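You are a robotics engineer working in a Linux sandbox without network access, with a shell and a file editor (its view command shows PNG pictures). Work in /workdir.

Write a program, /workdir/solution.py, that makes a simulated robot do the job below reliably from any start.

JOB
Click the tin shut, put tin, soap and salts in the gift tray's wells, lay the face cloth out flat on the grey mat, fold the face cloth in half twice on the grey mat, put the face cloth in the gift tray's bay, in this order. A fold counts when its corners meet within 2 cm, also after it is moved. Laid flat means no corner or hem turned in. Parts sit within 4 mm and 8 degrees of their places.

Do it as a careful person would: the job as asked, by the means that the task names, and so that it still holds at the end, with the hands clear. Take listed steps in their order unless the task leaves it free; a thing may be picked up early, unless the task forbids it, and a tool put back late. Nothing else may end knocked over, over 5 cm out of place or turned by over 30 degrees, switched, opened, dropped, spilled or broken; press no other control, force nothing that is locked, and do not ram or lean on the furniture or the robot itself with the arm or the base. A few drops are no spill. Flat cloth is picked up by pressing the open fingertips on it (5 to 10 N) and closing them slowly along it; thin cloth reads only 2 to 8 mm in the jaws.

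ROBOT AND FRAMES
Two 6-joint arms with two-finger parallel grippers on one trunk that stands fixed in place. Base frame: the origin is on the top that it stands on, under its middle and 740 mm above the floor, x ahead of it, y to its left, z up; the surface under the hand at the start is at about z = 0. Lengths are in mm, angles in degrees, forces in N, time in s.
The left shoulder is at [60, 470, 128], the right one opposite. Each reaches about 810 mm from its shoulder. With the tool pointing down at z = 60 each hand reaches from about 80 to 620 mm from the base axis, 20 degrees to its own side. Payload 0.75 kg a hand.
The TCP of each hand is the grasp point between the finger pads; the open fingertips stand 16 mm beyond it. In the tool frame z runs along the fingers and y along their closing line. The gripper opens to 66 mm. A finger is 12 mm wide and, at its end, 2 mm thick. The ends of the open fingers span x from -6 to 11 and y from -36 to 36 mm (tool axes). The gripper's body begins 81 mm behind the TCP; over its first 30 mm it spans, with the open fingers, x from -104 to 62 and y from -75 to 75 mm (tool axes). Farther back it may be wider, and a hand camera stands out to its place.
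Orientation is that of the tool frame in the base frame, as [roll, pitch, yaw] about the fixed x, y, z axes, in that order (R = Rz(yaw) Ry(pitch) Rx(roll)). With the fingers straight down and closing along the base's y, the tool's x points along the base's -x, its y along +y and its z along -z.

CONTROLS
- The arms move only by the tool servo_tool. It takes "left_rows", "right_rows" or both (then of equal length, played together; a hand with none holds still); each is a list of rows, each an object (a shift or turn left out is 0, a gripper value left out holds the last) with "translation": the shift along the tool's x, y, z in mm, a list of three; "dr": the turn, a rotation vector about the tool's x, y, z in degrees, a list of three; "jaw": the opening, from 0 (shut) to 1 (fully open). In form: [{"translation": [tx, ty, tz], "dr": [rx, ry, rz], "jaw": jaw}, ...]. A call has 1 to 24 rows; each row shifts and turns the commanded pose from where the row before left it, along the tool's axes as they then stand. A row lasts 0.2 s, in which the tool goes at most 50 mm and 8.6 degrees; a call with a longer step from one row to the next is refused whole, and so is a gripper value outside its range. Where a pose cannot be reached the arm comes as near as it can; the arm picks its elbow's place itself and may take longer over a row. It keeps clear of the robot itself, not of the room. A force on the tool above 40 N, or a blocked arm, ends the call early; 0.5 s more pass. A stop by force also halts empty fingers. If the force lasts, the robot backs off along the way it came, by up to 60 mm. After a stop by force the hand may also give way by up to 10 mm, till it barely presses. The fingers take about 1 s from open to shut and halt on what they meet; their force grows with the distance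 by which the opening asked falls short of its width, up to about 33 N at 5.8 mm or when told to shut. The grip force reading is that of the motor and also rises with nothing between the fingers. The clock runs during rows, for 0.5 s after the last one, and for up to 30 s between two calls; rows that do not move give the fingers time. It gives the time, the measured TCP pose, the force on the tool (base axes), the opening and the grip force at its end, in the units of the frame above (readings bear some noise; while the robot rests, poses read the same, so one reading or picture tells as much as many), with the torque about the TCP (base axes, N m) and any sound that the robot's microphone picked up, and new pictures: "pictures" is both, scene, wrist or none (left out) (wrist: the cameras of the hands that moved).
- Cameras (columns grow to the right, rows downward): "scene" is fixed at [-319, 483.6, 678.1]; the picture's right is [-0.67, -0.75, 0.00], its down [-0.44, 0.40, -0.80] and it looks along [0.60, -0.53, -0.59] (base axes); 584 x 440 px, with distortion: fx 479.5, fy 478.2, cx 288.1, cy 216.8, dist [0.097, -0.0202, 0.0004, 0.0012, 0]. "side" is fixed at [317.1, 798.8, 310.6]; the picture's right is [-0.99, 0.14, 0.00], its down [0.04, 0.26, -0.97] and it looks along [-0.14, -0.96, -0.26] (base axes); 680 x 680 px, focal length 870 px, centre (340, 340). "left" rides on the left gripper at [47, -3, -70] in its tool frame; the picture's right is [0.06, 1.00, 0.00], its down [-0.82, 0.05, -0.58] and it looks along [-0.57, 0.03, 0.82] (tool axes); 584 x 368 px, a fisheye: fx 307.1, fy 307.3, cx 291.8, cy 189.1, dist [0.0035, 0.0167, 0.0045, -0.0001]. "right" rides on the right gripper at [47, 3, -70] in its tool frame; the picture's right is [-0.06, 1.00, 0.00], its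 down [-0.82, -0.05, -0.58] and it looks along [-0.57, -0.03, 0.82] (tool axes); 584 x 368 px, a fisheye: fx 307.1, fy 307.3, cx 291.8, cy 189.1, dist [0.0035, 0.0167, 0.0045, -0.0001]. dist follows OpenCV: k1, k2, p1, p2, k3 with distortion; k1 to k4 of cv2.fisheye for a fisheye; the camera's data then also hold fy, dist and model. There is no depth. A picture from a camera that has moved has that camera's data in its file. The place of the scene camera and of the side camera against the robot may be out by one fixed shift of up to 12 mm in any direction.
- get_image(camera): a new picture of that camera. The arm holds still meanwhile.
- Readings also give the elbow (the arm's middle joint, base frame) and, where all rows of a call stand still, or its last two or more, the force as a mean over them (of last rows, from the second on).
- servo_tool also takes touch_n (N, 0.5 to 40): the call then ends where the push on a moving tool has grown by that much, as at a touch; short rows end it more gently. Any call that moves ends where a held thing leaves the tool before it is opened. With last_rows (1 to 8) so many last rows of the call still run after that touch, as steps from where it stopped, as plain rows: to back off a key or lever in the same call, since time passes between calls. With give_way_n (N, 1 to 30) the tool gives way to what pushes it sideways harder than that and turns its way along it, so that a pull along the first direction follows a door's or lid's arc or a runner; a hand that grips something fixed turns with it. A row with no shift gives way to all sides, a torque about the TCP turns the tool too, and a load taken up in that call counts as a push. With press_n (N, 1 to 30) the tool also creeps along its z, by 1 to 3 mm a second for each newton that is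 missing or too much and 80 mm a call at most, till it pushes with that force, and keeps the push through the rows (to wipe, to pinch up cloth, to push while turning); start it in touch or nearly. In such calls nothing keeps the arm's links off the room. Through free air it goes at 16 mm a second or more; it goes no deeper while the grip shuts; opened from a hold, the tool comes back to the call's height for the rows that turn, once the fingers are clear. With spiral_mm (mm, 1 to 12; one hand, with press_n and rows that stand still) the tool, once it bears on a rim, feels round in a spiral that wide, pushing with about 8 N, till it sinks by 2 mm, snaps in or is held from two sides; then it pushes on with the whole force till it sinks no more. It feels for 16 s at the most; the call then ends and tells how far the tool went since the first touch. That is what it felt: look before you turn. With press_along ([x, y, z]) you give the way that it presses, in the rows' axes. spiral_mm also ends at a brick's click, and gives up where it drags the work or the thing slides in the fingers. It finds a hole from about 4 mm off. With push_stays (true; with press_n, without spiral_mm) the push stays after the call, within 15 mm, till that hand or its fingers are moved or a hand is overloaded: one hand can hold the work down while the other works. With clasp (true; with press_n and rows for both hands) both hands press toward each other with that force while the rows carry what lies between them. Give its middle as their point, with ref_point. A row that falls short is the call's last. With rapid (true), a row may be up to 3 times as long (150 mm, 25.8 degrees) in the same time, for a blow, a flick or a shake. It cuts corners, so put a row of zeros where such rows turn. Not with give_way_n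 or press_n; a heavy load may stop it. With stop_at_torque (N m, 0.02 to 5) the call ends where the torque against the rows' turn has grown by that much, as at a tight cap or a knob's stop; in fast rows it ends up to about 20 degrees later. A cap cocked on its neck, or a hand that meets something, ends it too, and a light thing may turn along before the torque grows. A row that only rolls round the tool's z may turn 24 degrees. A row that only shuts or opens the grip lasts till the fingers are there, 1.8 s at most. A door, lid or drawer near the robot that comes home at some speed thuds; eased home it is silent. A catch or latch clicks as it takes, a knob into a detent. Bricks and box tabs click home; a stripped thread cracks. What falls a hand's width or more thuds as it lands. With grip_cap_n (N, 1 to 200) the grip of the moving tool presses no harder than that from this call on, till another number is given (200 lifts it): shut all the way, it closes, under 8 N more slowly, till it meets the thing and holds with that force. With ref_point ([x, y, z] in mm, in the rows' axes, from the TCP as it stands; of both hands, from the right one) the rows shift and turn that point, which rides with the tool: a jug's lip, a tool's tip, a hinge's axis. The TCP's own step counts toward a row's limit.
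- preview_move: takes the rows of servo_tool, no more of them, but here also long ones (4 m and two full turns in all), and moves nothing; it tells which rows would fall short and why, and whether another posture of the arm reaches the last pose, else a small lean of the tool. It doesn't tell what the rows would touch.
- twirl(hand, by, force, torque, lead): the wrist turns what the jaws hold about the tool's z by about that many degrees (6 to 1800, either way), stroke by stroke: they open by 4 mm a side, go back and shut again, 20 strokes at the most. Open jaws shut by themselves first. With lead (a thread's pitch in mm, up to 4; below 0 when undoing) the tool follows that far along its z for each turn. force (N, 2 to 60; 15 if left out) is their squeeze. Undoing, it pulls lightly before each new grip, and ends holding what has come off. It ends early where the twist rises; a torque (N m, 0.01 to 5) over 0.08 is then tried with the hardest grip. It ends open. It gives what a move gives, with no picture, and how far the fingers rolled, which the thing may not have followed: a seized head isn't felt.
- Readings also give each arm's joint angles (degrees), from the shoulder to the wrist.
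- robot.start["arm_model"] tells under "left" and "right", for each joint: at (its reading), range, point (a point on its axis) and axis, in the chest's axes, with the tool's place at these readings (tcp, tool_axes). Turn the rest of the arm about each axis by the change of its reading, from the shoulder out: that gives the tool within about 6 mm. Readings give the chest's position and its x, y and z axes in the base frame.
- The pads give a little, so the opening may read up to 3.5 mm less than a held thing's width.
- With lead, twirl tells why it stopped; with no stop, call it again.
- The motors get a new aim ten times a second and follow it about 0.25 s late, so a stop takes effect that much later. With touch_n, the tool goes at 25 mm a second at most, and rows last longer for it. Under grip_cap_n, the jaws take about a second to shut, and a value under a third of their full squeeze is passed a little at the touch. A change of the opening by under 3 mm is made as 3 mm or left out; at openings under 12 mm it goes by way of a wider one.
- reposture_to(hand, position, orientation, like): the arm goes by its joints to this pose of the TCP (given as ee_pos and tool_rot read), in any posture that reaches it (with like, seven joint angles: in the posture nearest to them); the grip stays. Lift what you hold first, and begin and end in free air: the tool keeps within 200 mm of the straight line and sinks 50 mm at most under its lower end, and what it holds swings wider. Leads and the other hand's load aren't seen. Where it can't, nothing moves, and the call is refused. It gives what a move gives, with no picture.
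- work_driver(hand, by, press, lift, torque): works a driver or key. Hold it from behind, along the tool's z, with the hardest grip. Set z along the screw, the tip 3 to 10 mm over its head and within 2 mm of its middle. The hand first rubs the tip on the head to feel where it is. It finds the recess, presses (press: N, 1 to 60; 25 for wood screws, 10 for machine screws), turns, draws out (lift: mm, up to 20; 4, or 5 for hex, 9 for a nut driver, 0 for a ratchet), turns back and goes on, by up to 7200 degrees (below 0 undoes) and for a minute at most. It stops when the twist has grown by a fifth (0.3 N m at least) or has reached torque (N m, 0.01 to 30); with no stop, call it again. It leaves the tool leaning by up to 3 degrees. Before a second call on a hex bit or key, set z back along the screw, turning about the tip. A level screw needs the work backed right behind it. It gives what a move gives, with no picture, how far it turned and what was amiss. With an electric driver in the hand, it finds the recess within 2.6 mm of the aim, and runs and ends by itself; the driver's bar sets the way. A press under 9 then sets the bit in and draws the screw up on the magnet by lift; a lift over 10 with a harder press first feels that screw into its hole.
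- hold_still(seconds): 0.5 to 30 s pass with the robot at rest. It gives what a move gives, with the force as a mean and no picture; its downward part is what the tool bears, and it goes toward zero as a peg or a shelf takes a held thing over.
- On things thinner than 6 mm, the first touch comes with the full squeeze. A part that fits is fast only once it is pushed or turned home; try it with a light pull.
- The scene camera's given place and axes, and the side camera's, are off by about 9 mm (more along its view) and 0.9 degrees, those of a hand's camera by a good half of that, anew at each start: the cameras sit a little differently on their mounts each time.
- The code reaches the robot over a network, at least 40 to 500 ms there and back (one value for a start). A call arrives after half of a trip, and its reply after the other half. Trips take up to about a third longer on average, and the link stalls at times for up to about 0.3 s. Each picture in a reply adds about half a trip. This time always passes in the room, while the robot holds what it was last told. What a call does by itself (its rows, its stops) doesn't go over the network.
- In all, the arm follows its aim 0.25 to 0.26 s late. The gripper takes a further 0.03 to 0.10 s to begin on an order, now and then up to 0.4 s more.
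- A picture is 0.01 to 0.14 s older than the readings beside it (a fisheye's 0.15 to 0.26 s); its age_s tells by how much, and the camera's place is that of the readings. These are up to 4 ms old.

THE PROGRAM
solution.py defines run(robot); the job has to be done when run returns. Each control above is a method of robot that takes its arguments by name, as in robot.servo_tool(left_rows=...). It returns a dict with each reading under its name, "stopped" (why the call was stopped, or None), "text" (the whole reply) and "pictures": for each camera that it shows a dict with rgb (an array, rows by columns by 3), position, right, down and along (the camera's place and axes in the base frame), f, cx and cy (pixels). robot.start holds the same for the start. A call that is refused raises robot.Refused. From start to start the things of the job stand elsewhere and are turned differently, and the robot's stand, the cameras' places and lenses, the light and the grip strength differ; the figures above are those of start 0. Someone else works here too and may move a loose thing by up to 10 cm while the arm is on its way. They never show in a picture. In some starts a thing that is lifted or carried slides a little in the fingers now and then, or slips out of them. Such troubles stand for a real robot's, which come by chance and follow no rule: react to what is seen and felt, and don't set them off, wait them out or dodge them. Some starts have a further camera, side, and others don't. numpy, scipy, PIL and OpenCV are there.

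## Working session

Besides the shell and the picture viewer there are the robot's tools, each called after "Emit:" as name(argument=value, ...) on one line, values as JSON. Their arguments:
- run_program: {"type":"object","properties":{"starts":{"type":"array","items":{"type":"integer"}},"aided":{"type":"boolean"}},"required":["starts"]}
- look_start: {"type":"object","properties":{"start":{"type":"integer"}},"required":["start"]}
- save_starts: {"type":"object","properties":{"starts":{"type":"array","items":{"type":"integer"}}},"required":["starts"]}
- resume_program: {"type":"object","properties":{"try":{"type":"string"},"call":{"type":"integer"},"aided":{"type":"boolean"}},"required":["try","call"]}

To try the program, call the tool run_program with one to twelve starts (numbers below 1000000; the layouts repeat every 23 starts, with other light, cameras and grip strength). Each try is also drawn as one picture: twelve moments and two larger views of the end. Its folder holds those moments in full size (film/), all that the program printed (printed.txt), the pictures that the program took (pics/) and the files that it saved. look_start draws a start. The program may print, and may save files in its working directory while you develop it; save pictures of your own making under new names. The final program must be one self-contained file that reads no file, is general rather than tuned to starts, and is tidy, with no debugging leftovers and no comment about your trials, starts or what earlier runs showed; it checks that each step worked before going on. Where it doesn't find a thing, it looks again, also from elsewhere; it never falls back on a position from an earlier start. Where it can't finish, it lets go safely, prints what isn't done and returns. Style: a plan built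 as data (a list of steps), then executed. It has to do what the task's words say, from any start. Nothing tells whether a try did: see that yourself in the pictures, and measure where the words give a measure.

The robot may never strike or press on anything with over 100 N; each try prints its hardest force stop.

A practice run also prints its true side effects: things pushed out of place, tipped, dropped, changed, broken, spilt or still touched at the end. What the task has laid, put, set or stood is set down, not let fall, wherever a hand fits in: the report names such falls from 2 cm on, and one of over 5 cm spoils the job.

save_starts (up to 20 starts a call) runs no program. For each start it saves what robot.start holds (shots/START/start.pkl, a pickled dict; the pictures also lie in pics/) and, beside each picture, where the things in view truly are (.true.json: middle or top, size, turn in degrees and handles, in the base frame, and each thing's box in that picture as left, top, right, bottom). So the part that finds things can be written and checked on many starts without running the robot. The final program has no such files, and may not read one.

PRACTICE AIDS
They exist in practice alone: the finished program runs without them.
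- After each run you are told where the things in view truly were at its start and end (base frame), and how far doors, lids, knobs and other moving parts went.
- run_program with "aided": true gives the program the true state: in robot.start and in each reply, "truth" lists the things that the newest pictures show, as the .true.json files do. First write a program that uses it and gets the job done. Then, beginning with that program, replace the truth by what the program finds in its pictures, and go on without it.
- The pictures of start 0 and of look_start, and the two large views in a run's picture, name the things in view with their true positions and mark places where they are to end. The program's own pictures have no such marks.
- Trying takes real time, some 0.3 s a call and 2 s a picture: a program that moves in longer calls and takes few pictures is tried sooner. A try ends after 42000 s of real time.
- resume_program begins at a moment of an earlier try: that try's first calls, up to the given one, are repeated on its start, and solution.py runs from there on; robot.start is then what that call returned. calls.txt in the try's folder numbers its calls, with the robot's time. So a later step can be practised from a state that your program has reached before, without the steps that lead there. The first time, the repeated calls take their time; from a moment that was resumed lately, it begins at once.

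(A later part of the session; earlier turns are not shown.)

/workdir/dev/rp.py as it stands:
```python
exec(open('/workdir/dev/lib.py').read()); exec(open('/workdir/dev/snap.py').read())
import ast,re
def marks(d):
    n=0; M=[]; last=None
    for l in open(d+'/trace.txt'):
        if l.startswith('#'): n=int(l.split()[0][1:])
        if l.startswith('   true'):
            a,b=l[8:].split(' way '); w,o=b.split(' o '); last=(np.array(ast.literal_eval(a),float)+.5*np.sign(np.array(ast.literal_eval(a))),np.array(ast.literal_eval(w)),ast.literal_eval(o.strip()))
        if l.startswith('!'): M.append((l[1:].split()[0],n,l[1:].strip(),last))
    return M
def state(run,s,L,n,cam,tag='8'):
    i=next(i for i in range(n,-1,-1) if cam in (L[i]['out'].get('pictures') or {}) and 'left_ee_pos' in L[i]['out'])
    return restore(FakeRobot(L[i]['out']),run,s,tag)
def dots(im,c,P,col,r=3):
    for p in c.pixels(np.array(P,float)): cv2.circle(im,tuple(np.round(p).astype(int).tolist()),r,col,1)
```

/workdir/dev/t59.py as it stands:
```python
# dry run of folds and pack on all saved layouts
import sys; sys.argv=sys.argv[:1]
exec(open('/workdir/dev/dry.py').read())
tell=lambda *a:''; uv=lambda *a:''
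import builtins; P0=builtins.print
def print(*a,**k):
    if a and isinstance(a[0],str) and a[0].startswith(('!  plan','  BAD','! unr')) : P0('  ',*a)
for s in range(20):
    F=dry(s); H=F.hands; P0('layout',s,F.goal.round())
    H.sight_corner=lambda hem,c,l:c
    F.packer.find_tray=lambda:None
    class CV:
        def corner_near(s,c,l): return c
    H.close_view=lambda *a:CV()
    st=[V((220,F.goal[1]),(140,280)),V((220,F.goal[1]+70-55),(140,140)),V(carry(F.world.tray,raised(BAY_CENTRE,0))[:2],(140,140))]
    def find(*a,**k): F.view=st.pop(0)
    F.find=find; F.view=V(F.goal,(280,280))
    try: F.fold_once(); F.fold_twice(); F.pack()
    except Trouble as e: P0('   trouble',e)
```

```bash
cd /workdir; cat src/h_hands.py; cat src/z_plan.py; cat dev/e28.py dev/e30.py dev/tell.py
```

```text
# ---------------------------------------------------------------- cloth moves

class Hem:
    """One hand's part in a fold. It takes the hem `inset` from a corner, one finger beyond the hem, and turns it
    over till that corner lies `bias` off the lying one. Both come with their neighbours along their hems."""

    DEPTH, GAP, DRAG, RISE, LEAN, OPEN = 46.0, 60.0, 25.0, 85.0, 45, 40.0
    FLAP, EDGE, SKIM = {1: (1.0, 19.5), 2: (0.4, 26.5)}, {1: 3.0, 2: 15.0}, 3.0

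    def __init__(self, arm, corners, lying, inset, layers, bias=(0.0, 0.0), twist=0.0, length=CLOTH_SIDE):
        self.arm, self.inset, self.layers, self.bias, self.length = arm, inset, layers, bias, length
        self.corner, self.along = corners[0], unit(corners[1] - corners[0])
        self.lying, self.lying_along = lying[0], unit(lying[1] - lying[0])
        self.side = np.sign(across(self.along) @ (self.lying - self.corner))
        self.way = across(self.along) * self.side
        self.twist = twist + wrap(bearing(self.lying_along) - bearing(self.along))
        self.tilt = self.end_tilt = self.lean = 0.0
        self.taut = None

    def upright(self):
        point = self.corner + self.along * self.inset + self.way * (self.DEPTH - self.GAP / 2)
        yaw = bearing(self.along if self.layers == 1 else -self.along)
        return stance(point, 0, self.arm.facing(point, yaw), self.along * self.tilt)

    def grip(self, height=0.0):
        """The pose for the pinch, leaning so that one finger meets the cloth as the other meets the mat."""
        back = -self.along * height * math.tan(math.radians(self.tilt))
        return swung(shifted(self.upright(), back, height), self.way * (2 + 2.5 * self.layers))

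    def drawn(self, draw):
        return shifted(self.upright(), -self.way * draw, LAYER * self.layers + 6)

    def end(self):
        """Where to let go. The flap in the jaws grows with what the taut cloth lacks of its length."""
        flap = np.polyval(self.FLAP[self.layers], self.length - (self.lying - self.taut[:2]) @ self.way)
        along = heading(bearing(self.along) + self.twist)
        point = self.lying + self.bias + along * self.inset - across(along) * self.side * flap
        height = LAYER * (self.layers + 1) + self.OPEN / 2 * math.sin(math.radians(self.lean))
        return stance(point, height, self.taut[3] + self.twist, along * self.end_tilt)

    def arc(self, tenths):
        """Poses along the way over. At the top the fingers keep out of the camera's line to the lying corner;
        then they come to lean so that the flap falls forward."""
        end, aside = self.end(), -self.along * (4 + self.end_tilt / 2) * (self.layers > 1)
        return [swung(self.taut + (end - self.taut) * (1 - math.cos(angle)) / 2
                      + np.r_[0, 0, self.RISE, 0, aside] * math.sin(angle),
                      -self.way * self.lean * np.clip(angle - math.pi / 2, 0, 1))
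                for angle in np.multiply(tenths, math.pi / 10)]

    def release(self):
        """The poses by which the open fingers draw out from under the flap."""
        end = self.arc([10])[0]
        out = end - np.r_[50 * tool_frame(end)[:3, 2], 0, 0, 0]
        return [out, swung(shifted(out, up=30), self.way * self.lean)]

    def wipe(self):
        """The poses by which shut fingertips sweep over the flap, just above it, to push out what stands in a ridge."""
        along, end = heading(bearing(self.along) + self.twist), self.end()
        point = self.lying + self.bias + along * 25
        return [np.r_[point - across(along) * self.side * back, 2 * LAYER * self.layers + up, end[3:]]
                for back, up in ((85, 35), (85, self.SKIM + 5), (80, self.SKIM), (10, self.SKIM), (10, 40))]

    def trial(self, changes):
        other = copy.copy(self)
        vars(other).update(changes)
        return other

    def first_poses(self, draw):
        return [shifted(self.drawn(draw), up=35), self.drawn(draw), self.grip(), self.grip(60)]

    def last_poses(self, draw):
        trial = self.trial({"taut": self.drawn(draw), "lying": self.lying - self.way * (draw + self.DRAG)})
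        return trial.release() + trial.arc((10, 9, 8, 6, 4, 2)) + trial.wipe()[::3] * (self.layers > 1)


class Hands:
    """The ways of looking at, sliding, pinching and laying cloth."""

    VIEWS = ((470, 150, -20), (520, -150, -20), (520, 90, -20), (540, -90, -20), (540, 0, -20))

    def __init__(self, world):
        self.world, self.rig = world, world.rig
        self.left, self.right = world.arms

    def glance(self, arm, point, distance, twist, tilt, height):
        """The cloth in two pictures from one pose, the fingers open and shut, each filling in the other."""
        self.world.park(self.left if arm is self.right else self.right)
        camera = self.world.look(arm, point, distance, twist, tilt, 25)
        if camera is None:
            return None
        self.rig.stay([arm], 6, jaw=0, pictures="wrist")
        shut = self.world.camera(arm)
        darker = cv2.GaussianBlur(brightness(camera.rgb) - brightness(shut.rgb), (0, 0), 1.5) > 30
        hidden = ndimage.binary_dilation(ndimage.binary_opening(darker, iterations=2), iterations=4)
        shut.rgb = np.where(hidden[..., None], camera.rgb, shut.rgb)
        return ClothView(shut, height)

    def view(self, arm, point, height=CLOTH_HEIGHT, scale=1.0):
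        """The most complete view that can be had of the cloth near a point; None if it does not show."""
        best = None
        for distance, twist, tilt in self.VIEWS:
            view = self.glance(arm, point, distance * scale, twist, tilt, height)
            if view is None or view.area < 3000:
                if best is None and view is not None:
                    return None
                continue
            print("   view", view.middle, "area %.2f" % (view.area / CLOTH_SIDE ** 2), "open %.2f" % view.open.mean())  # DEBUG
            best = view if best is None or view.open.mean() > best.open.mean() else best
            if view.whole:
                break
            point = view.middle
        return best

    def fits(self, arm, pose):
        return self.world.headroom(pose) > 6 and self.world.can_stand(arm, pose, 20)

    def leaned(self, arm, pose, axis=None, most=45):
        """The pose with the least added lean that suits the arm, along `axis` if given; None if there is none."""
        ways = [heading(arm.outward(pose) + more) for more in (0, 45, -45, 90, -90, 135, -135, 180)]
        for lean in range(0, most + 1, 3):
            for way in (ways if axis is None else [axis, -axis])[:None if lean else 1]:
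                candidate = pose + np.r_[0, 0, 0, 0, way * lean]
                if self.fits(arm, candidate):
                    return candidate
        return None

    def reach(self, arm, pose, axis=None):
        found = self.leaned(arm, pose, axis)
        if found is None:
            print("! unreachable", arm.side, pose)  # DEBUG
            raise Trouble("the face cloth is out of the " + arm.side + " hand's reach")
        return found

    def come_down(self, poses, gap, height):
        """Bring the fingertips from above to `height` over their poses."""
        if len(poses) == 1:
            self.world.park(self.left if self.right in poses else self.right)
        return all(self.world.travel(arm, self.reach(arm, shifted(pose, up=60)), jaw=gap, rest=0)
                   for arm, pose in sorted(poses.items(), key=lambda item: item[0] is self.left)) and all(
            self.rig.move({arm: [shifted(pose, up=up)] for arm, pose in poses.items()}, speed=70, rest=0)
            for up in (height + 8, height))

    def rise(self, arms, jaw=None):
        self.rig.move({arm: [self.leaned(arm, shifted(arm.goal, up=50)) if self.fits(arm, arm.goal)
                             else shifted(arm.goal, up=50)] for arm in arms}, speed=120, rest=0, jaw=jaw)

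    def slide(self, strokes, force=4.0, height=9):
        """Press shut fingertips on the cloth and draw it along; `strokes` gives each arm's line of points."""
        for apart in (8, 16, 24, 32):
            paths = {}
            for arm, points in strokes.items():
                side = 1 if arm is self.right else -1
                poses = [stance(point, 0, 90 * side, (-6, apart * side)) if len(strokes) > 1
                         else stance(point, 0, arm.outward(np.mean(points, 0))) for point in points]
                paths[arm] = np.array([self.reach(arm, pose) for pose in poses])
            if len(paths) == 1 or min(room_between(*poses) for poses in zip(*paths.values())) > 15:
                break
        else:
            raise Trouble("the hands have no room side by side")
        if self.come_down({arm: path[0] for arm, path in paths.items()}, 0, height):
            run = np.r_[0, np.cumsum(np.max([norm(np.diff(path[:, :2], axis=0)) for path in paths.values()], 0) + 1)]
            marks = np.r_[np.linspace(0, run[-1], int(np.clip(run[-1] / 18, 3, 16)) + 1)[1:], run[-1]]
            self.rig.play({arm: [None] * 7 + [shifted(np.array([np.interp(mark, run, values) for values in path.T]),
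                                                      up=height) for mark in marks]
                           for arm, path in paths.items()}, press_n=force)
        self.rise(strokes)

    def pinch(self, grips, height, force, gap):
        """Press the open fingertips down from `height` over their poses and close them slowly."""
        down = np.mean([-tool_frame(pose)[2, :3] for pose in grips.values()], 0)
        if all(self.rig.move({arm: [shifted(pose, up=up)] for arm, pose in grips.items()}, speed=70, rest=0)
               for up in (height + 9, height)):
            for still in (7, 3, 3):
                if self.rig.stay(grips, still + 4, press_n=force, press_along=unit(down).tolist(),
                                 jaw={arm: min(arm.gap, gap) * np.r_[np.ones(still), 2 / 3, 1 / 3, 0] for arm in grips}):
                    break
        if not self.holds(grips):
            raise Trouble("the face cloth was not caught")

    def holds(self, arms):
        return all(2.5 < arm.gap < 30 and arm.grip > 2 for arm in arms)

    def carry(self, paths, speed, **options):
        if not (self.rig.move(paths, speed=speed, **options) and self.holds(paths)):
            raise Trouble("the face cloth slipped from the fingers")

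    def suit(self, hems, options, poses):
        """Give each hem one of the earliest options whose poses suit its arm and keep the hands apart."""
        fitting = []
        for hem in hems:
            trials = ((rank, option, poses(hem.trial(option))) for rank, option in enumerate(options))
            fitting.append(list(islice((trial for trial in trials if all(self.fits(hem.arm, pose) for pose in trial[2])), 6)))
        for choice in sorted(product(*fitting), key=lambda choice: sum(rank ** 2 for rank, _, _ in choice)):
            if len(hems) == 1 or min(map(room_between, choice[0][2], choice[1][2])) > 35:
                for hem, (_, option, _) in zip(hems, choice):
                    vars(hem).update(option)
                return True
        return False

    def lay_out_moves(self, hems, draw):
        """Tilt the hands as little, and lean them at the end as far, as may be; the draw, cut short if need be."""
        starts = [{"tilt": tilt} for tilt in sorted(range(-36, 37, 4), key=abs)]
        ends = [{"lean": lean, "end_tilt": tilt}
                for lean in range(Hem.LEAN, -1, -5) for tilt in sorted(range(-24, 25, 4), key=abs)]
        for draw in np.r_[np.arange(draw, 10, -12), 10]:
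            if (self.suit(hems, starts, lambda hem: hem.first_poses(draw))
                    and self.suit(hems, ends, lambda hem: hem.last_poses(draw))):
                return draw
        raise Trouble("there is no room to fold the face cloth")

    def close_view(self, arm, height):
        """The cloth in the newest picture, from close by; what is dark beyond and between the fingertips is shadow."""
        camera = self.world.camera(arm)
        tips = camera.pixels(carry(arm.true_tool(), TIP + np.outer([-1, 1], [0, arm.gap / 2, 0])))
        rows, columns = np.indices(camera.rgb.shape[:2])
        between = np.abs(columns - tips[:, 0].mean()) < np.ptp(tips[:, 0]) / 2 - 15
        return ClothView(camera, height, between | (rows < tips[:, 1].min() - 20))

    def sight_corner(self, hem, corner, legs):
        found = self.close_view(hem.arm, Hem.EDGE[hem.layers]).corner_near(corner, legs)
        print("!  corner", None if found is None else (found - corner).round(1))  # DEBUG
        return found

    def aim(self, hems):
        """From the top of the arc, see where the lying corners are; a cloth that has swung round lands askew."""
        seen = [self.sight_corner(hem, hem.lying, (hem.lying_along * 90, -hem.way * 70)) for hem in hems]
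        if all(corner is not None for corner in seen):
            swing = (seen[0] - hems[0].lying - seen[-1] + hems[-1].lying) @ hems[0].way
            for hem in hems:
                hem.bias = hem.bias - hems[0].along * 0.36 * np.clip(swing, -14, 14)
        for hem, corner in zip(hems, seen):
            hem.lying = hem.lying if corner is None else corner

    def turn_over(self, hems, draw):
        """Pinch the hems, draw the cloth taut, carry them over onto the lying corners and let the flaps fall."""
        rig, arms, thickness = self.rig, [hem.arm for hem in hems], LAYER * hems[0].layers
        draw = self.lay_out_moves(hems, draw)
        print("!  plan", round(draw), [(h.tilt, h.lean, h.end_tilt) for h in hems], uv(self, hems[0].way, hems[0].lying))  # DEBUG
        if self.left not in arms:
            self.world.park(self.left)
        for hem in hems[::-1]:
            self.world.travel(hem.arm, hem.grip(60), jaw=Hem.GAP, rest=0)
        rig.move({hem.arm: [hem.grip(45)] for hem in hems}, speed=70, rest=2, pictures="wrist")
        for hem in hems:
            hem.corner = self.sight_corner(hem, hem.corner, (hem.along * 90, hem.way * 60))
            if hem.corner is None:
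                raise Trouble("the face cloth is not where it was")
        self.pinch({hem.arm: hem.grip() for hem in hems}, thickness + 3, 6, Hem.GAP)
        print("!  took", [arm.gap for arm in arms], [(hem.arm.pose() - hem.grip())[:3].round() for hem in hems], uv(self, hems[0].way, hems[0].lying))  # DEBUG
        slid = np.mean([(hem.arm.pose() - hem.grip())[:2] @ hem.along for hem in hems])
        for hem in hems:
            hem.inset += slid
        self.carry({hem.arm: [hem.drawn(3), hem.drawn(draw)] for hem in hems}, 70)
        for hem in hems:
            hem.taut = np.r_[hem.arm.pose()[:3], hem.arm.goal[3:]]
            hem.lying = hem.lying - hem.way * (draw + Hem.DRAG)
        print("!  taut", [hem.taut[:3].round(1) for hem in hems], uv(self, hems[0].way, hems[0].lying))  # DEBUG
        self.carry({hem.arm: hem.arc(range(1, 6)) for hem in hems}, 90, rest=2, pictures="wrist")
        self.aim(hems)
        print("!  apex", ["%.1f" % (hem.length - (hem.lying - hem.taut[:2]) @ hem.way) for hem in hems], uv(self, hems[0].way, hems[0].lying))  # DEBUG
        self.carry({hem.arm: hem.arc(range(6, 10)) for hem in hems}, 80, rest=0)
        self.carry({hem.arm: hem.arc([10]) for hem in hems}, 60)
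        print("!  down", [(arm.pose() - arm.goal)[:3].round() for arm in arms], uv(self, hems[0].way, hems[0].lying))  # DEBUG
        rig.stay(arms, 3, jaw=Hem.OPEN)
        print("!  open", uv(self, hems[0].way, hems[0].lying))  # DEBUG
        rig.move({hem.arm: hem.release() for hem in hems}, speed=70, rest=2, pictures="wrist")
        print("!  done", uv(self, hems[0].way, hems[0].lying), tell(self, hems[0].way))  # DEBUG

    def wipe(self, hem):
        poses = hem.wipe()
        self.rig.go(hem.arm, *poses[:2], speed=80, jaw=0)
        self.rig.go(hem.arm, *poses[2:4], speed=50)
        self.rig.go(hem.arm, poses[4], speed=80, rest=4, jaw=FULL_GAP, pictures="wrist")
        print("!  wiped", uv(self, hem.way, hem.lying), tell(self, hem.way))  # DEBUG


# ---------------------------------------------------------------- the plan

Step = namedtuple("Step", "name action mend", defaults=[None])
MOST_MENDS = 4


def plan(world):
    """The steps in their order. After a trouble, a step's `mend` tells which action to go on from."""
    packer = Packer(world)
    folder = Folder(world, packer)
    return [
        Step("find the gift tray and the grey mat", world.survey),
        Step("click the tin shut", packer.shut_tin),
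        Step("put the tin in its well", partial(packer.fill_well, SHUT_TIN)),
        Step("put the soap in its well", partial(packer.fill_well, SOAP)),
        Step("put the salts in their well", partial(packer.fill_well, SALTS)),
        Step("make room on the mat", folder.make_room),
        Step("lay the face cloth out flat", folder.lay_flat, folder.next_action),
        Step("fold the face cloth in half", folder.fold_once, folder.next_action),
        Step("fold the face cloth in half again", folder.fold_twice, folder.next_action),
        Step("put the face cloth in the bay", folder.pack, folder.next_action),
        Step("have the gift tray where it stood", folder.put_tray_back),
        Step("have the face cloth still folded", folder.inspect),
    ]


def clear_hands(world):
    """Set down whatever is held, let go, and take both hands up and away."""
    rig = world.rig
    for arm in world.arms:
        if arm.gap > 2 and arm.grip > 2:
            rig.go(arm, shifted(arm.goal, up=min(8 - arm.goal[2], 0)), touch_n=12)
            rig.stay([arm], 3, jaw=min(arm.gap + 30, FULL_GAP))
        if arm.goal[2] < 90:
            rig.go(arm, world.within_reach(arm, shifted(arm.goal, up=95 - arm.goal[2])), speed=100)
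    for arm in world.arms[::-1]:
        world.travel(arm, world.rest_pose(arm))


def run(robot):
    world = World(Rig(robot))
    steps = plan(world)
    index, mends, troubled = 0, 0, False
    while index < len(steps):
        try:
            if troubled:
                index = [step.action for step in steps].index(steps[index].mend())
            steps[index].action()
            index, troubled = index + 1, False
        except (Trouble, robot.Refused) as trouble:
            print("! could not " + steps[index].name + ":", trouble)
            clear_hands(world)
            mends, troubled = mends + 1, True
            if steps[index].mend is None or mends > MOST_MENDS:
                print("! not done:", "; ".join(step.name for step in steps[index:]))
                return
    clear_hands(world)

_plan=plan
def plan(W):
    steps=_plan(W); F=steps[6].action.__self__; n=variant(); print('! V',n,*VARY(n)); out=[]
    for k,name in ((6,'lay_flat'),(7,'fold_once'),(8,'fold_twice'),(9,'pack')):
        def wrapped(k=k,f=getattr(F,name)):
            snap(F,str(k)); print('! step',f.__name__[:3],'%.0f'%W.rig.reply['time_s']) if k==6 else 0; f()
        setattr(F,name,wrapped); steps[k]=steps[k]._replace(action=wrapped)
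    return steps
VARY=lambda n:()
ECHO=0

def VARY(n):
    Folder.BITE,Folder.PRESS=((19,13),(23,13))[n%2]
    return Folder.BITE,Folder.PRESS

def corners_now(rig,cam='side'):
    r=rig.robot
    o=r.get_image(camera=cam if cam in r.start['pictures'] else 'scene'); t=truth(o,'face cloth')
    if t is None: t=truth(r.get_image(camera='scene'),'face cloth')
    return t
def tell(F,way=None):
    t=corners_now(F.world.rig)
    if t is None: return 'unseen'
    C=np.array(t['own_corners']); print('   cloth',C.astype(int).tolist(),t['lies_open'],t['top_z'])
    D=norm(C[:,None,:2]-C[None,:,:2]); o=t['lies_open']
    if D.max()<120:
        a=np.array([0,1.]) if way is None else way; Q=(C[:,:2]-C[:,:2].mean(0))@np.array([a,-across(a)]).T
        return '<4:%.0f al%s ac%s z%s top%.0f>'%(D.max(),Q[:,0].round().astype(int),Q[:,1].round().astype(int),C[:,2].astype(int),t['top_z'])
    if max(D[1,2],D[0,3])<60: return '<2: %s %s>'%((C[2]-C[1]).astype(int),(C[3]-C[0]).astype(int))
    return '<%.2f %s>'%(o,norm(C-np.roll(C,-1,0)).round().astype(int))
```

```bash
cd /workdir; cat dev/t66.py; cat dev/t68.py; cat dev/t48.py; cat dev/t49.py
```

```text
import sys,re,glob,numpy as np
exec(open('/workdir/dev/t48.py').read().split('import os')[0])
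from scipy.optimize import minimize
B=np.array([[1,-1,0,0],[0,0,1,-1],[.5,.5,-.5,-.5],[.25]*4]); Bi=np.linalg.inv(B)
M=[];D=[]
for run in (51,64,65,66):
  for d in sorted(glob.glob('/workdir/runs/%03d_*'%int(run))):
    T=[l[1:].strip() for l in open(d+'/trace.txt') if l.startswith('!')]; g=lambda t:[l for l in T if l.startswith(t)]
    if not g('wiped') or not four(g('wiped')[0]): continue
    m,Q=four(g('wiped')[0]); a=(B@Q[:,:2])[:3]
    if m>45: continue
    out=a[0,0]<=-19 or a[2,1]>=17 and run>=65
    if run>=65 and g('free') and not out: D.append((B@four(g('free')[0])[1][:,:2])[:3]-a)
    if not out: M.append((run,a))
D=np.array(D); R=np.array([r for r,_ in M]); M=np.array([a for _,a in M])
print('pack',len(D),D.mean(0).ravel(),D.std(0).ravel()); print(np.corrcoef(D.reshape(-1,6).T).round(2))
for r in (51,64,65,66): print(r,(R==r).sum(),M[R==r].mean(0).ravel(),M[R==r].std(0).ravel())
Mc=np.concatenate([M[R==r]-M[R==r].mean(0) for r in (64,65,66)]); base=M[R>=65].mean(0)
rng=np.random.default_rng(0); n=20000
def gen(X,sc=1): return rng.multivariate_normal(np.zeros(6),np.cov(X.reshape(-1,6).T),n).reshape(-1,3,2)*sc
def spread(S,edge=False):
    P=np.einsum('ij,njk->nik',Bi[:,:3],S); d=np.linalg.norm(P[:,:,None]-P[:,None],axis=-1)
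    return d[:,[0,1,2,3],[1,2,3,0]].max(1) if edge else d.max((1,2))
def study(name,A,Dn,dm):
    def S(x): return A+base+np.array([[x[0],x[1]],[x[0],x[2]],[x[3],x[4]]])
    soft=lambda v:1/(1+np.exp((v-20)/.5))
    f=lambda x:-(soft(spread(S(x)))*soft(spread(S(x)+dm+Dn))).mean()+1e-3*(x[1]-x[2])**2/10
    r=minimize(f,np.zeros(5),method='Powell',options=dict(xtol=.2,ftol=1e-3)); s=S(r.x)
    print('%-22s now %.2f best %.2f mat %.2f bay %.2f edge %.2f'%(name,-f(np.zeros(5)),-r.fun,(spread(s)<=20).mean(),(spread(s+dm+Dn)<=20).mean(),((spread(s,1)<=20)&(spread(s+dm+Dn,1)<=20)).mean()),s.mean(0).ravel())
A=gen(Mc); Dn=gen(D); dm=D.mean(0); print('mat sd',A.std(0).ravel())
study('as is',A,Dn,dm)
sc=lambda **k:np.array([[k.get('a',1),k.get('b',1)],[k.get('c',1),k.get('d',1)],[k.get('p',1),k.get('t',1)]])
study('t .7',A*sc(t=.7),Dn,dm); study('p .6',A*sc(p=.6),Dn,dm); study('p,t .5',A*sc(p=.5,t=.5),Dn,dm)
study('splits .6',A*sc(a=.6,b=.6,c=.6,d=.6),Dn,dm)
study('pack half',A,Dn*.5,dm*.5); study('pack none',A,Dn*0,dm*0); study('all',A*sc(p=.6,t=.7,a=.7,b=.7,c=.7,d=.7),Dn*.5,dm*.5)
import sys,re,glob,numpy as np
exec(open('/workdir/dev/t48.py').read().split('import os')[0])
R=[]
print('start gap | strip c0-c1 c2-c3 | t: apex down open done wiped | p: down open done wiped | a01 al: down open done wiped | a01 ac: took down done wiped| z0 z1 down| top')
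for run in sys.argv[1:]:
  for d in sorted(glob.glob('/workdir/runs/%03d_*'%int(run)),key=lambda d:int(d.split('start')[1])):
    T=[l[1:].strip() for l in open(d+'/trace.txt') if l.startswith('!')]
    try: e=next(i for i,l in enumerate(T) if l.startswith('wiped'))
    except StopIteration: continue
    b=max(i for i in range(e) if T[i].startswith('plan')); S={l.split()[0]:l for l in T[b:e+1]}
    Q={k:q(S[k].split(']')[-1] if k in('plan','took','taut','apex','down') else S[k]) for k in ('plan','took','taut','apex','down','open','done','wiped')}
    m=lambda k,c:Q[k][:2,c].mean()-Q[k][2:,c].mean(); a=lambda k,c:Q[k][0,c]-Q[k][1,c]
    gap=float(re.search(r'\[(.*?)\]',S['took'])[1]); top=re.search(r'top(\d+)',S['wiped'])
    row=[gap,a('plan',0),a('plan',1),*(Q['plan'][2]-Q['plan'][3])[:2]]+[m(k,1) for k in('apex','down','open','done','wiped')]+[m(k,0) for k in('down','open','done','wiped')]+[a(k,0) for k in('down','open','done','wiped')]+[a(k,1) for k in('took','down','done','wiped')]+list(Q['down'][:2,2])+[int(top[1]) if top else 0]
    R.append([int(run)]+row); print(d.split('start')[1],'%4.1f'%gap,'|',f(row[1:5]),'|',f(row[5:10]),'|',f(row[10:14]),'|',f(row[14:18]),'|',f(row[18:22]),'|',f(row[22:24]),'|',f(row[24]))
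R=np.array(R); np.save('/workdir/tmp/t68.npy',R); print('mean',f(R.mean(0)[1:])); print('sd  ',R.std(0)[1:])
import sys,re,glob,numpy as np
np.set_printoptions(suppress=True,linewidth=200,precision=1)
def q(l): return np.array([[int(x) for x in m] for m in re.findall(r'(-?\d+),(-?\d+),(-?\d+)',l)[:4]],float)
def four(l):
    m=re.search(r'<4:(\d+) al\[(.*?)\] ac\[(.*?)\] z\[(.*?)\]',l)
    return None if not m else (int(m[1]),np.array([m[k].split() for k in(2,3,4)],float).T)
f=lambda v:' '.join('%3.0f'%x for x in np.ravel(v))
def desc(Q): return '%s |%s |%s'%(f((Q[0]-Q[1])[:2]),f((Q[2]-Q[3])[:2]),f((Q[:2].mean(0)-Q[2:].mean(0))[:2]))
import os; TAGS=os.environ.get('T','bay').split(',')
print('start variant         | fold1 R(s,x) L(s,x) | max c0-c1 | c2-c3 | mov-lie  z0 || bay max ...'); R=[]
for run in sys.argv[1:]:
  for d in sorted(glob.glob('/workdir/runs/%03d_*'%int(run)),key=lambda d:int(d.split('start')[1])):
    T=[l[1:].strip() for l in open(d+'/trace.txt') if l.startswith('!')]; g=lambda t:[l for l in T if l.startswith(t)]
    row='%3s %-16s'%(d.split('start')[1],' '.join(g('V')[0].split()[2:]) if g('V') else '')
    D=[l for l in g('done') if not four(l)]
    if D: Q=q(D[-1]); a,b=Q[1]-Q[0],Q[2]-Q[3]; row+='|'+f([a[1],a[0],b[1],b[0]])
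    else: row+='|'+' '*15
    for tag in (g('wiped') or g('done'),*(g(t) for t in TAGS)):
        if tag and four(tag[-1]): m,Q=four(tag[-1]); row+=' ||%3d: %s z%2d'%(m,desc(Q),Q[0,2])
    print(row,*g('trouble'),*g('could'))
import sys,re,glob,numpy as np
exec(open('/workdir/dev/t48.py').read().split('import os')[0])
print('start | mat al | mat ac | took gap z | hang z | laid gap z | d_al | d_ac')
for run in sys.argv[1:]:
  for d in sorted(glob.glob('/workdir/runs/%03d_*'%int(run)),key=lambda d:int(d.split('start')[1])):
    T=[l[1:].strip() for l in open(d+'/trace.txt') if l.startswith('!')]; g=lambda t:[l for l in T if l.startswith(t)]
    try:
        st=g('stack')[-1]; Q=q(st); Q[:,:2]-=Q[:,:2].mean(0); tk=four(g('took')[-1])[1]; h=four(g('hang')[-1])[1]; la=four(g('laid')[-1])[1]; m,fr=four((g('free') or g('bay'))[-1])
    except Exception as e: continue
    D=np.linalg.norm(Q[:,None,:2]-Q[None,:,:2],axis=-1).max()
    print('%3s %s %2.0f>%2d|%s|%s|%4s%s|%s|%4s%s|%s|%s'%(d.split('start')[1],st.split(']')[0][7:].split()[3:4],D,m,f(Q[:,0]),f(Q[:,1]),g('took')[-1].split()[1],f(tk[:,2]),f(h[:,2]-h[:,2].min()),g('laid')[-1].split()[1],f(la[:,2]),f(fr[:,0]-Q[:,0]),f(fr[:,1]-Q[:,1])))
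```

```bash
cd /workdir; cat dev/t71.py; grep -n "Sheet(" src/*.py dev/t59.py | head -30; T=free python3 dev/t48.py 67 68; python3 dev/t68.py 65 66 67 68
```

```text
exec(open('/workdir/dev/rp.py').read())
import glob,pickle,os
# all glances: (run,start,call) -> area, open, misfit ; compare with the saved table
out={}
for d in sorted(glob.glob('/workdir/runs/06[5678]_*')):
    run,s=int(d.split('/')[-1][:3]),int(d.split('start')[1])
    if not os.path.exists(d+'/snap_6.pkl'): continue
    L=None; n=0; N=[]
    for l in open(d+'/trace.txt'):
        if l.startswith('#'): n=int(l.split()[0][1:]); cam='left' if "'left'" in l else 'right'
        if l.startswith('   view'): N.append((n,cam))
    L=load(d)
    for n,cam in N:
        F=state(run,s,L,n,cam,'6'); shut=F.world.camera(getattr(F,cam)); op=np.asarray(L[n-1]['out']['pictures'][cam]['rgb'])
        darker = cv2.GaussianBlur(brightness(op) - brightness(shut.rgb), (0, 0), 1.5) > 30
        hidden = ndimage.binary_dilation(ndimage.binary_opening(darker, iterations=2), iterations=4)
        shut.rgb = np.where(hidden[..., None], op, shut.rgb); v=ClothView(shut,6)
        out[run,s,n]=(v.area/280**2,v.open.mean(),Sheet(v.outline).misfit)
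if sys.argv[1]=='save': pickle.dump(out,open('/workdir/tmp/t71.pkl','wb')); print(len(out))
else:
    old=pickle.load(open('/workdir/tmp/t71.pkl','rb'))
    for k in old:
        a,b=np.array(old[k]),np.array(out[k])
        if (np.abs(a-b)>[0.008,0.008,2]).any(): print(k,a.round(2).tolist(),b.round(2).tolist())
src/i_folder.py:53:        sheet = Sheet(self.view.outline)
src/i_folder.py:58:        strip = Sheet(self.view.outline)
src/i_folder.py:63:        square = Sheet(self.view.outline)
src/i_folder.py:183:                sheet = Sheet(self.view.outline)
src/i_folder.py:207:        sheet = Sheet(self.view.outline)
src/i_folder.py:223:        strip = Sheet(self.view.outline)
src/i_folder.py:266:        hands, arm, square = self.hands, self.left, Sheet(self.view.outline)
start variant         | fold1 R(s,x) L(s,x) | max c0-c1 | c2-c3 | mov-lie  z0 || bay max ...
207                 | 11  11   6 -10 || 16: -13   5 |  7   8 | -1   8 z22 || 15: -13   7 |  9   3 |  1   7 z39
208                 | 14  11   9 -15 || 16: -10   5 | 10  13 | -2  -1 z26 || 25:  -3  12 | 19  17 |  9   2 z25 could not extra: no grip
209                 |  7   6   6  -6 || 23: -20  12 |  5   4 | -6  10 z28 || 19: -17   8 | 14  -8 | -2   0 z33
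210                 |  4   1  -1  -6 || 18: -18  -1 | -1   4 |  0   2 z22 || 24: -14  -5 |  7 -14 |  8 -10 z28
211                 |  9  -1   4 -17 || 17: -15  -8 |  3  16 |  3  -4 z21 || 24: -13  -7 |  7  -3 |  7 -19 z35 could not extra: no room 1
212                 |  9   9   7  -5 || 19: -18   5 |  5   3 | -6   1 z24 || 16: -16   1 |  7   1 | -0  -9 z38
213                 | 12   7  10  -8 || 15: -12   2 | 10   5 |  2   6 z24 || 24:  -8  11 | 13   3 | 10  13 z39
214                 | 12   9   7 -16 || 16: -12   2 |  8  14 | -4   0 z26 || 16: -10   5 | 10  12 | -2  -2 z46
216                 | 11   5   5 -16 || 18:  -8   1 |  6  14 | -6  -6 z24 || 19:  -3   6 | 10  17 |  0  -2 z41
217                 | 10   7   6  -7 || 14: -10   4 |  7   4 | -6  -2 z24 || 14: -11   3 | 13   7 |  1  -3 z42
218                 |                could not put the salts in their well: the salts did not go into the well
219                 | 12  10   8 -14 || 19: -12  -4 |  9  13 |  2   6 z25 || 20: -10   0 | 13   0 |  8  -2 z37 could not extra: no room 6
218 23 13           | 10   0   3 -16 || 17: -10  -1 |  6  16 | -4  -4 z22 || 18: -10   1 | 14   1 |  2 -13 z29
230 19 13           |  9   8   3 -12 || 13:  -9   6 |  5  11 | -5  -2 z22 || 17: -11   3 | 12  13 | -4  -3 z32
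231 23 13           | 14  15  10  -8 || 16: -10   8 | 11   4 | -4   6 z25 || 14: -10   7 | 13   1 | -2   3 z33
232 19 13           | 10   7   7  -9 || 17: -16   6 |  8   8 | -2  10 z25 || 27: -10  16 | 11   7 |  2  16 z29
233 23 13           | 11   6   8 -14 || 15: -12   4 |  8  13 | -2  -0 z24 || 20: -10   3 | 13  -3 |  2 -11 z28
234 23 13           | 11   4   8 -21 || 20: -10   0 |  6  19 |  4  -2 z19 || 19:  -9  -3 | 11  13 |  7 -11 z23
235 19 13           |  9  12   8  -6 || 18: -13   3 |  8   6 | -6   6 z23 || 14: -10   6 | 12   4 |  0   8 z35
236 19 13           | 18  14   9 -17 || 21:  -5  20 |  8  11 | -8   2 z23 || 21:  -7  20 | 11  12 | -7   0 z37
238 19 13           |  7   4   3  -8 || 20: -14  -4 |  2   7 | 10   2 z20 || 19: -14  -2 |  4   1 | 10   2 z27 could not fold the face cloth in half: the first fold's corners do not meet
243 23 13           | 12   9   8 -16 || 18: -18   0 |  9  11 | -2   6 z21 || 21: -13  -4 | 13   0 |  7  -6 z25
244 23 13           | 16  10  10 -16 || 21: -20   7 | 11  12 | -4  10 z25 || 25: -11  19 | 20   5 |  6  11 z27 could not lay the face cloth out flat: the face cloth would not lie flat
248 19 13           | 13  14   9 -12 || 16:  -8  14 | 10  10 |  0   4 z23 || 19:  -5  19 | 15   9 |  3   3 z29
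start gap | strip c0-c1 c2-c3 | t: apex down open done wiped | p: down open done wiped | a01 al: down open done wiped | a01 ac: took down done wiped| z0 z1 down| top
161  7.9 |  -9   7   4  12 |  16   8   6   4   4 | -33  -8  -3  -3 | -36 -13 -14 -14 |  13  11   2   2 |  50  45 |  41
164  8.2 |  -9   7   4  11 |  21  14   8   4   4 | -46 -10  -4  -4 | -35 -10 -13 -14 |  17  29   1   2 |  50  43 |  41
165 10.3 | -12   5   9  20 |  22   9   2  -2  -2 | -46 -13  -8  -8 | -35  -2  -9  -9 |  12  17  -2  -2 |  53  45 |  35
166 11.3 | -11   9   8   8 |  26  17  20  23  22 | -50 -20 -10  -7 | -14 -26 -28 -23 |  11  19   7   6 |  36  41 |  46
167  8.4 | -17  16  11  15 |  32  10   6   6   6 | -32 -13 -10 -10 | -31  -7  -2  -2 |  17  17  16  16 |  40  43 |  44
169  8.7 |  -6   4   2   5 |  34  18  17  14  14 | -46 -10  -3  -4 | -11 -24 -21 -24 |  15  20  11  11 |  45  36 |  49
171  7.6 | -11   9   5  13 |  22  14   6   3   3 | -45 -10  -4  -4 |  -7 -18 -18 -16 |  17  26   2   2 |  47  46 |  41
174  7.3 | -14  13  10  16 |  16  14  10   8   8 | -28  -4   0   0 | -40  -8  -6  -6 |  16  11  11  11 |  44  37 |  43
175  8.9 |  -8   9   8   8 |  24  20  10  10  10 | -46  -9   2   2 | -24  -2 -12 -11 |  16  28   2   3 |  49  42 |  43
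178  9.0 | -11   9   5  14 |  17  12   6   2   2 | -40  -8  -2  -2 | -32  -6 -12 -12 |  15  18   1   1 |  52  47 |  40
180  9.6 | -12  11   8  10 |  22  12  10   8   8 | -46  -8  -2  -2 | -34 -10 -10 -10 |  20  27   6   6 |  41  43 |  43
163 10.5 |  -6   6   4   4 |  21  19  26  26  26 | -36 -12  -8  -8 | -14 -21 -22 -22 |   6  16  12  11 |  29  36 |  51
185  7.3 |  -7   7   4   6 |  27  22  16  13  13 | -58   0  10  10 |  -8  -9 -11 -11 |  18  20   4   4 |  59  55 |  40
189  7.0 |  -6   6   3   8 |  19  12  10  10  10 | -50  -2   6   6 | -38  -9 -12 -12 |  10  14   1   1 |  47  24 |  41
190  9.2 | -12  13   8  15 |  22  17  16  15  18 | -30  -4  -0   2 | -50 -13 -11  -8 |  17   8  -1   0 |  37  33 |  41
191  8.6 |  -9   4   6  14 |  32  20  20  19  22 | -20  -5  -5 -10 | -34 -14 -14 -25 |  11  -4  -5  -1 |  50  31 |  44
192  7.7 |  -9   5   5  11 |  21  14  12  13  12 | -48   0   2   3 | -18  -8  -9 -11 |  12  11  -6  -8 |  55  25 |  41
194  7.8 | -10   6   7  10 |  25  22  11   7   6 | -55  -2   1   1 | -19 -10  -9  -9 |  19  31   4   3 |  55  36 |  41
195  7.2 |  -7   0   1  13 |  22  16  11   9   9 | -21  -8  -4  -4 | -27 -15 -16 -16 |  11  -9  -2  -2 |  48  36 |  45
197  8.0 |  -9   7   3  14 |  23  17  12  10  10 | -22  -2   0   0 | -44 -15 -15 -15 |  14  -7   2   2 |  47  32 |  43
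200  9.4 |  -5  -1   2   9 |   8  17  16  12  12 | -60 -42  -4  -3 | -19 -79 -20 -19 |  10  23   2   1 |  53  49 |  47
202  7.7 |  -7  11   8   9 |  23  24  10   8   8 | -59  -2   5   6 | -10 -10 -10  -9 |  21  28   9   9 |  53  51 |  42
207  9.4 | -10  11   6  10 |  18  12  10   8   8 | -38  -6  -1  -1 | -38 -12 -13 -13 |  17  16   5   5 |  48  47 |  43
208  8.1 | -14  11  10  14 |  16   8   3  -1  -1 | -44  -6  -3  -2 | -37 -11 -11 -10 |  21  24   5   5 |  42  39 |  42
209  8.2 |  -6   7   7   6 |  22  18  16  11  10 | -32 -16  -8  -7 | -42 -28 -23 -20 |  10  11  13  11 |  32  36 |  43
210  7.8 |  -4   1  -1   6 |  20  12   4   2   2 | -55  -4   0   0 | -17 -14 -18 -18 |   9  18  -1  -1 |  51  41 |  41
211 10.1 |  -9  -1   4  17 |  12   4  -2  -4  -4 | -52  -6   3   3 | -19 -12 -15 -15 |   3   3  -8  -8 |  43  54 |  37
212 10.6 |  -9   9   7   5 |  29   8   3   2   1 | -50 -13  -5  -6 | -16 -14 -17 -18 |   6   9   6   5 |  35  47 |  41
213  8.3 | -11   8  10   6 |  11   8   8   6   6 | -42  -6   2   2 | -30  -7 -12 -12 |  17  20   2   2 |  42  43 |  42
214  7.1 | -11   9   8  15 |  20  10   4   0   0 | -46 -11  -4  -4 | -36 -11 -12 -12 |  19  24   3   3 |  45  43 |  40
216  8.2 | -11   6   5  16 |  17   5  -1  -5  -5 | -44 -10  -6  -6 | -40  -8  -8  -8 |  16  22   2   2 |  47  42 |  36
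217  9.3 | -10   7   6   7 |  22  10   1  -2  -2 | -48 -14  -6  -6 | -27  -5 -10 -10 |  17  29   4   4 |  54  42 |  39
219  7.5 | -12  11   9  13 |   9   4   4   2   6 | -32 -30 -13   2 | -24 -48 -40 -13 |   2  11  -8  -4 |  42  28 |  42
218  7.7 | -10   1   4  16 |  16   5  -1  -4  -4 | -36  -8  -3  -3 | -49 -10 -10 -10 |  14   5  -1  -1 |  43  42 |  38
230  8.1 |  -8   8   3  12 |  18  11   3  -2  -2 | -38 -10  -5  -5 | -53  -9 -10 -10 |  16  10   5   5 |  49  37 |  38
231  7.5 | -13  17  10   8 |  28  20  10   6   6 | -30  -6  -3  -3 | -46 -12  -9  -9 |  17  13   7   7 |  42  30 |  42
232  8.0 | -10   8   8   8 |  22  13  11  10  10 | -44  -9  -2  -2 | -36 -17 -16 -16 |  14  18   5   5 |  38  52 |  44
233  8.3 | -11   7   9  14 |  16   7   2  -0  -0 | -43  -6  -2  -2 | -36 -10 -12 -12 |  19  25   4   4 |  45  44 |  40
234 11.1 | -11   4   9  21 |  12   7   1  -2  -2 | -62 -31   4   4 | -22 -62 -10 -10 |  10  16   0   0 |  33  45 |  38
235  8.1 |  -9  11   8   6 |  29  14  10   6   6 | -40 -18  -7  -6 | -36  -8 -14 -13 |  11   8   3   3 |  37  33 |  41
236  7.9 | -18  14  10  17 |  44   9  10   4   2 | -41 -28 -10  -8 | -14 -29  -7  -5 |  11  16  21  20 |  37  46 |  48
238  7.7 |  -7   4   3   8 |  23  21  19   2   2 | -55 -38   8  10 | -17 -87 -19 -15 |  18  34  -4  -3 |  52  40 |  40
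243  7.0 | -12  10   8  15 |  16   8   6   6   6 | -17  -9  -2  -3 | -21 -13 -18 -18 |  -5  -4  -1   0 |  35  40 |  44
244  6.5 | -15  11  10  15 |  16  10  11  12  10 | -24  -8  -2  -4 | -35 -19 -14 -19 |   5  -5  11   8 |  38  33 |  52
248  8.6 | -12  15  10  11 |  20   8   2   3   4 | -51 -14  -0   0 | -18  -3  -9  -8 |  12  20  13  14 |  39  53 |  44
mean   8 -10   8   6  11  21  13   9   6   6 -42 -11  -2  -2 -29 -17 -14 -13  13  15   4   4  45  41  42
sd   [ 1.1  2.9  4.2  2.9  4.2  6.7  5.2  6.2  6.8  6.9 11.1  9.2  4.7  4.6 12.  17.8  6.3  5.   5.4 10.3  6.   5.6  7.   7.3  3.5]
```

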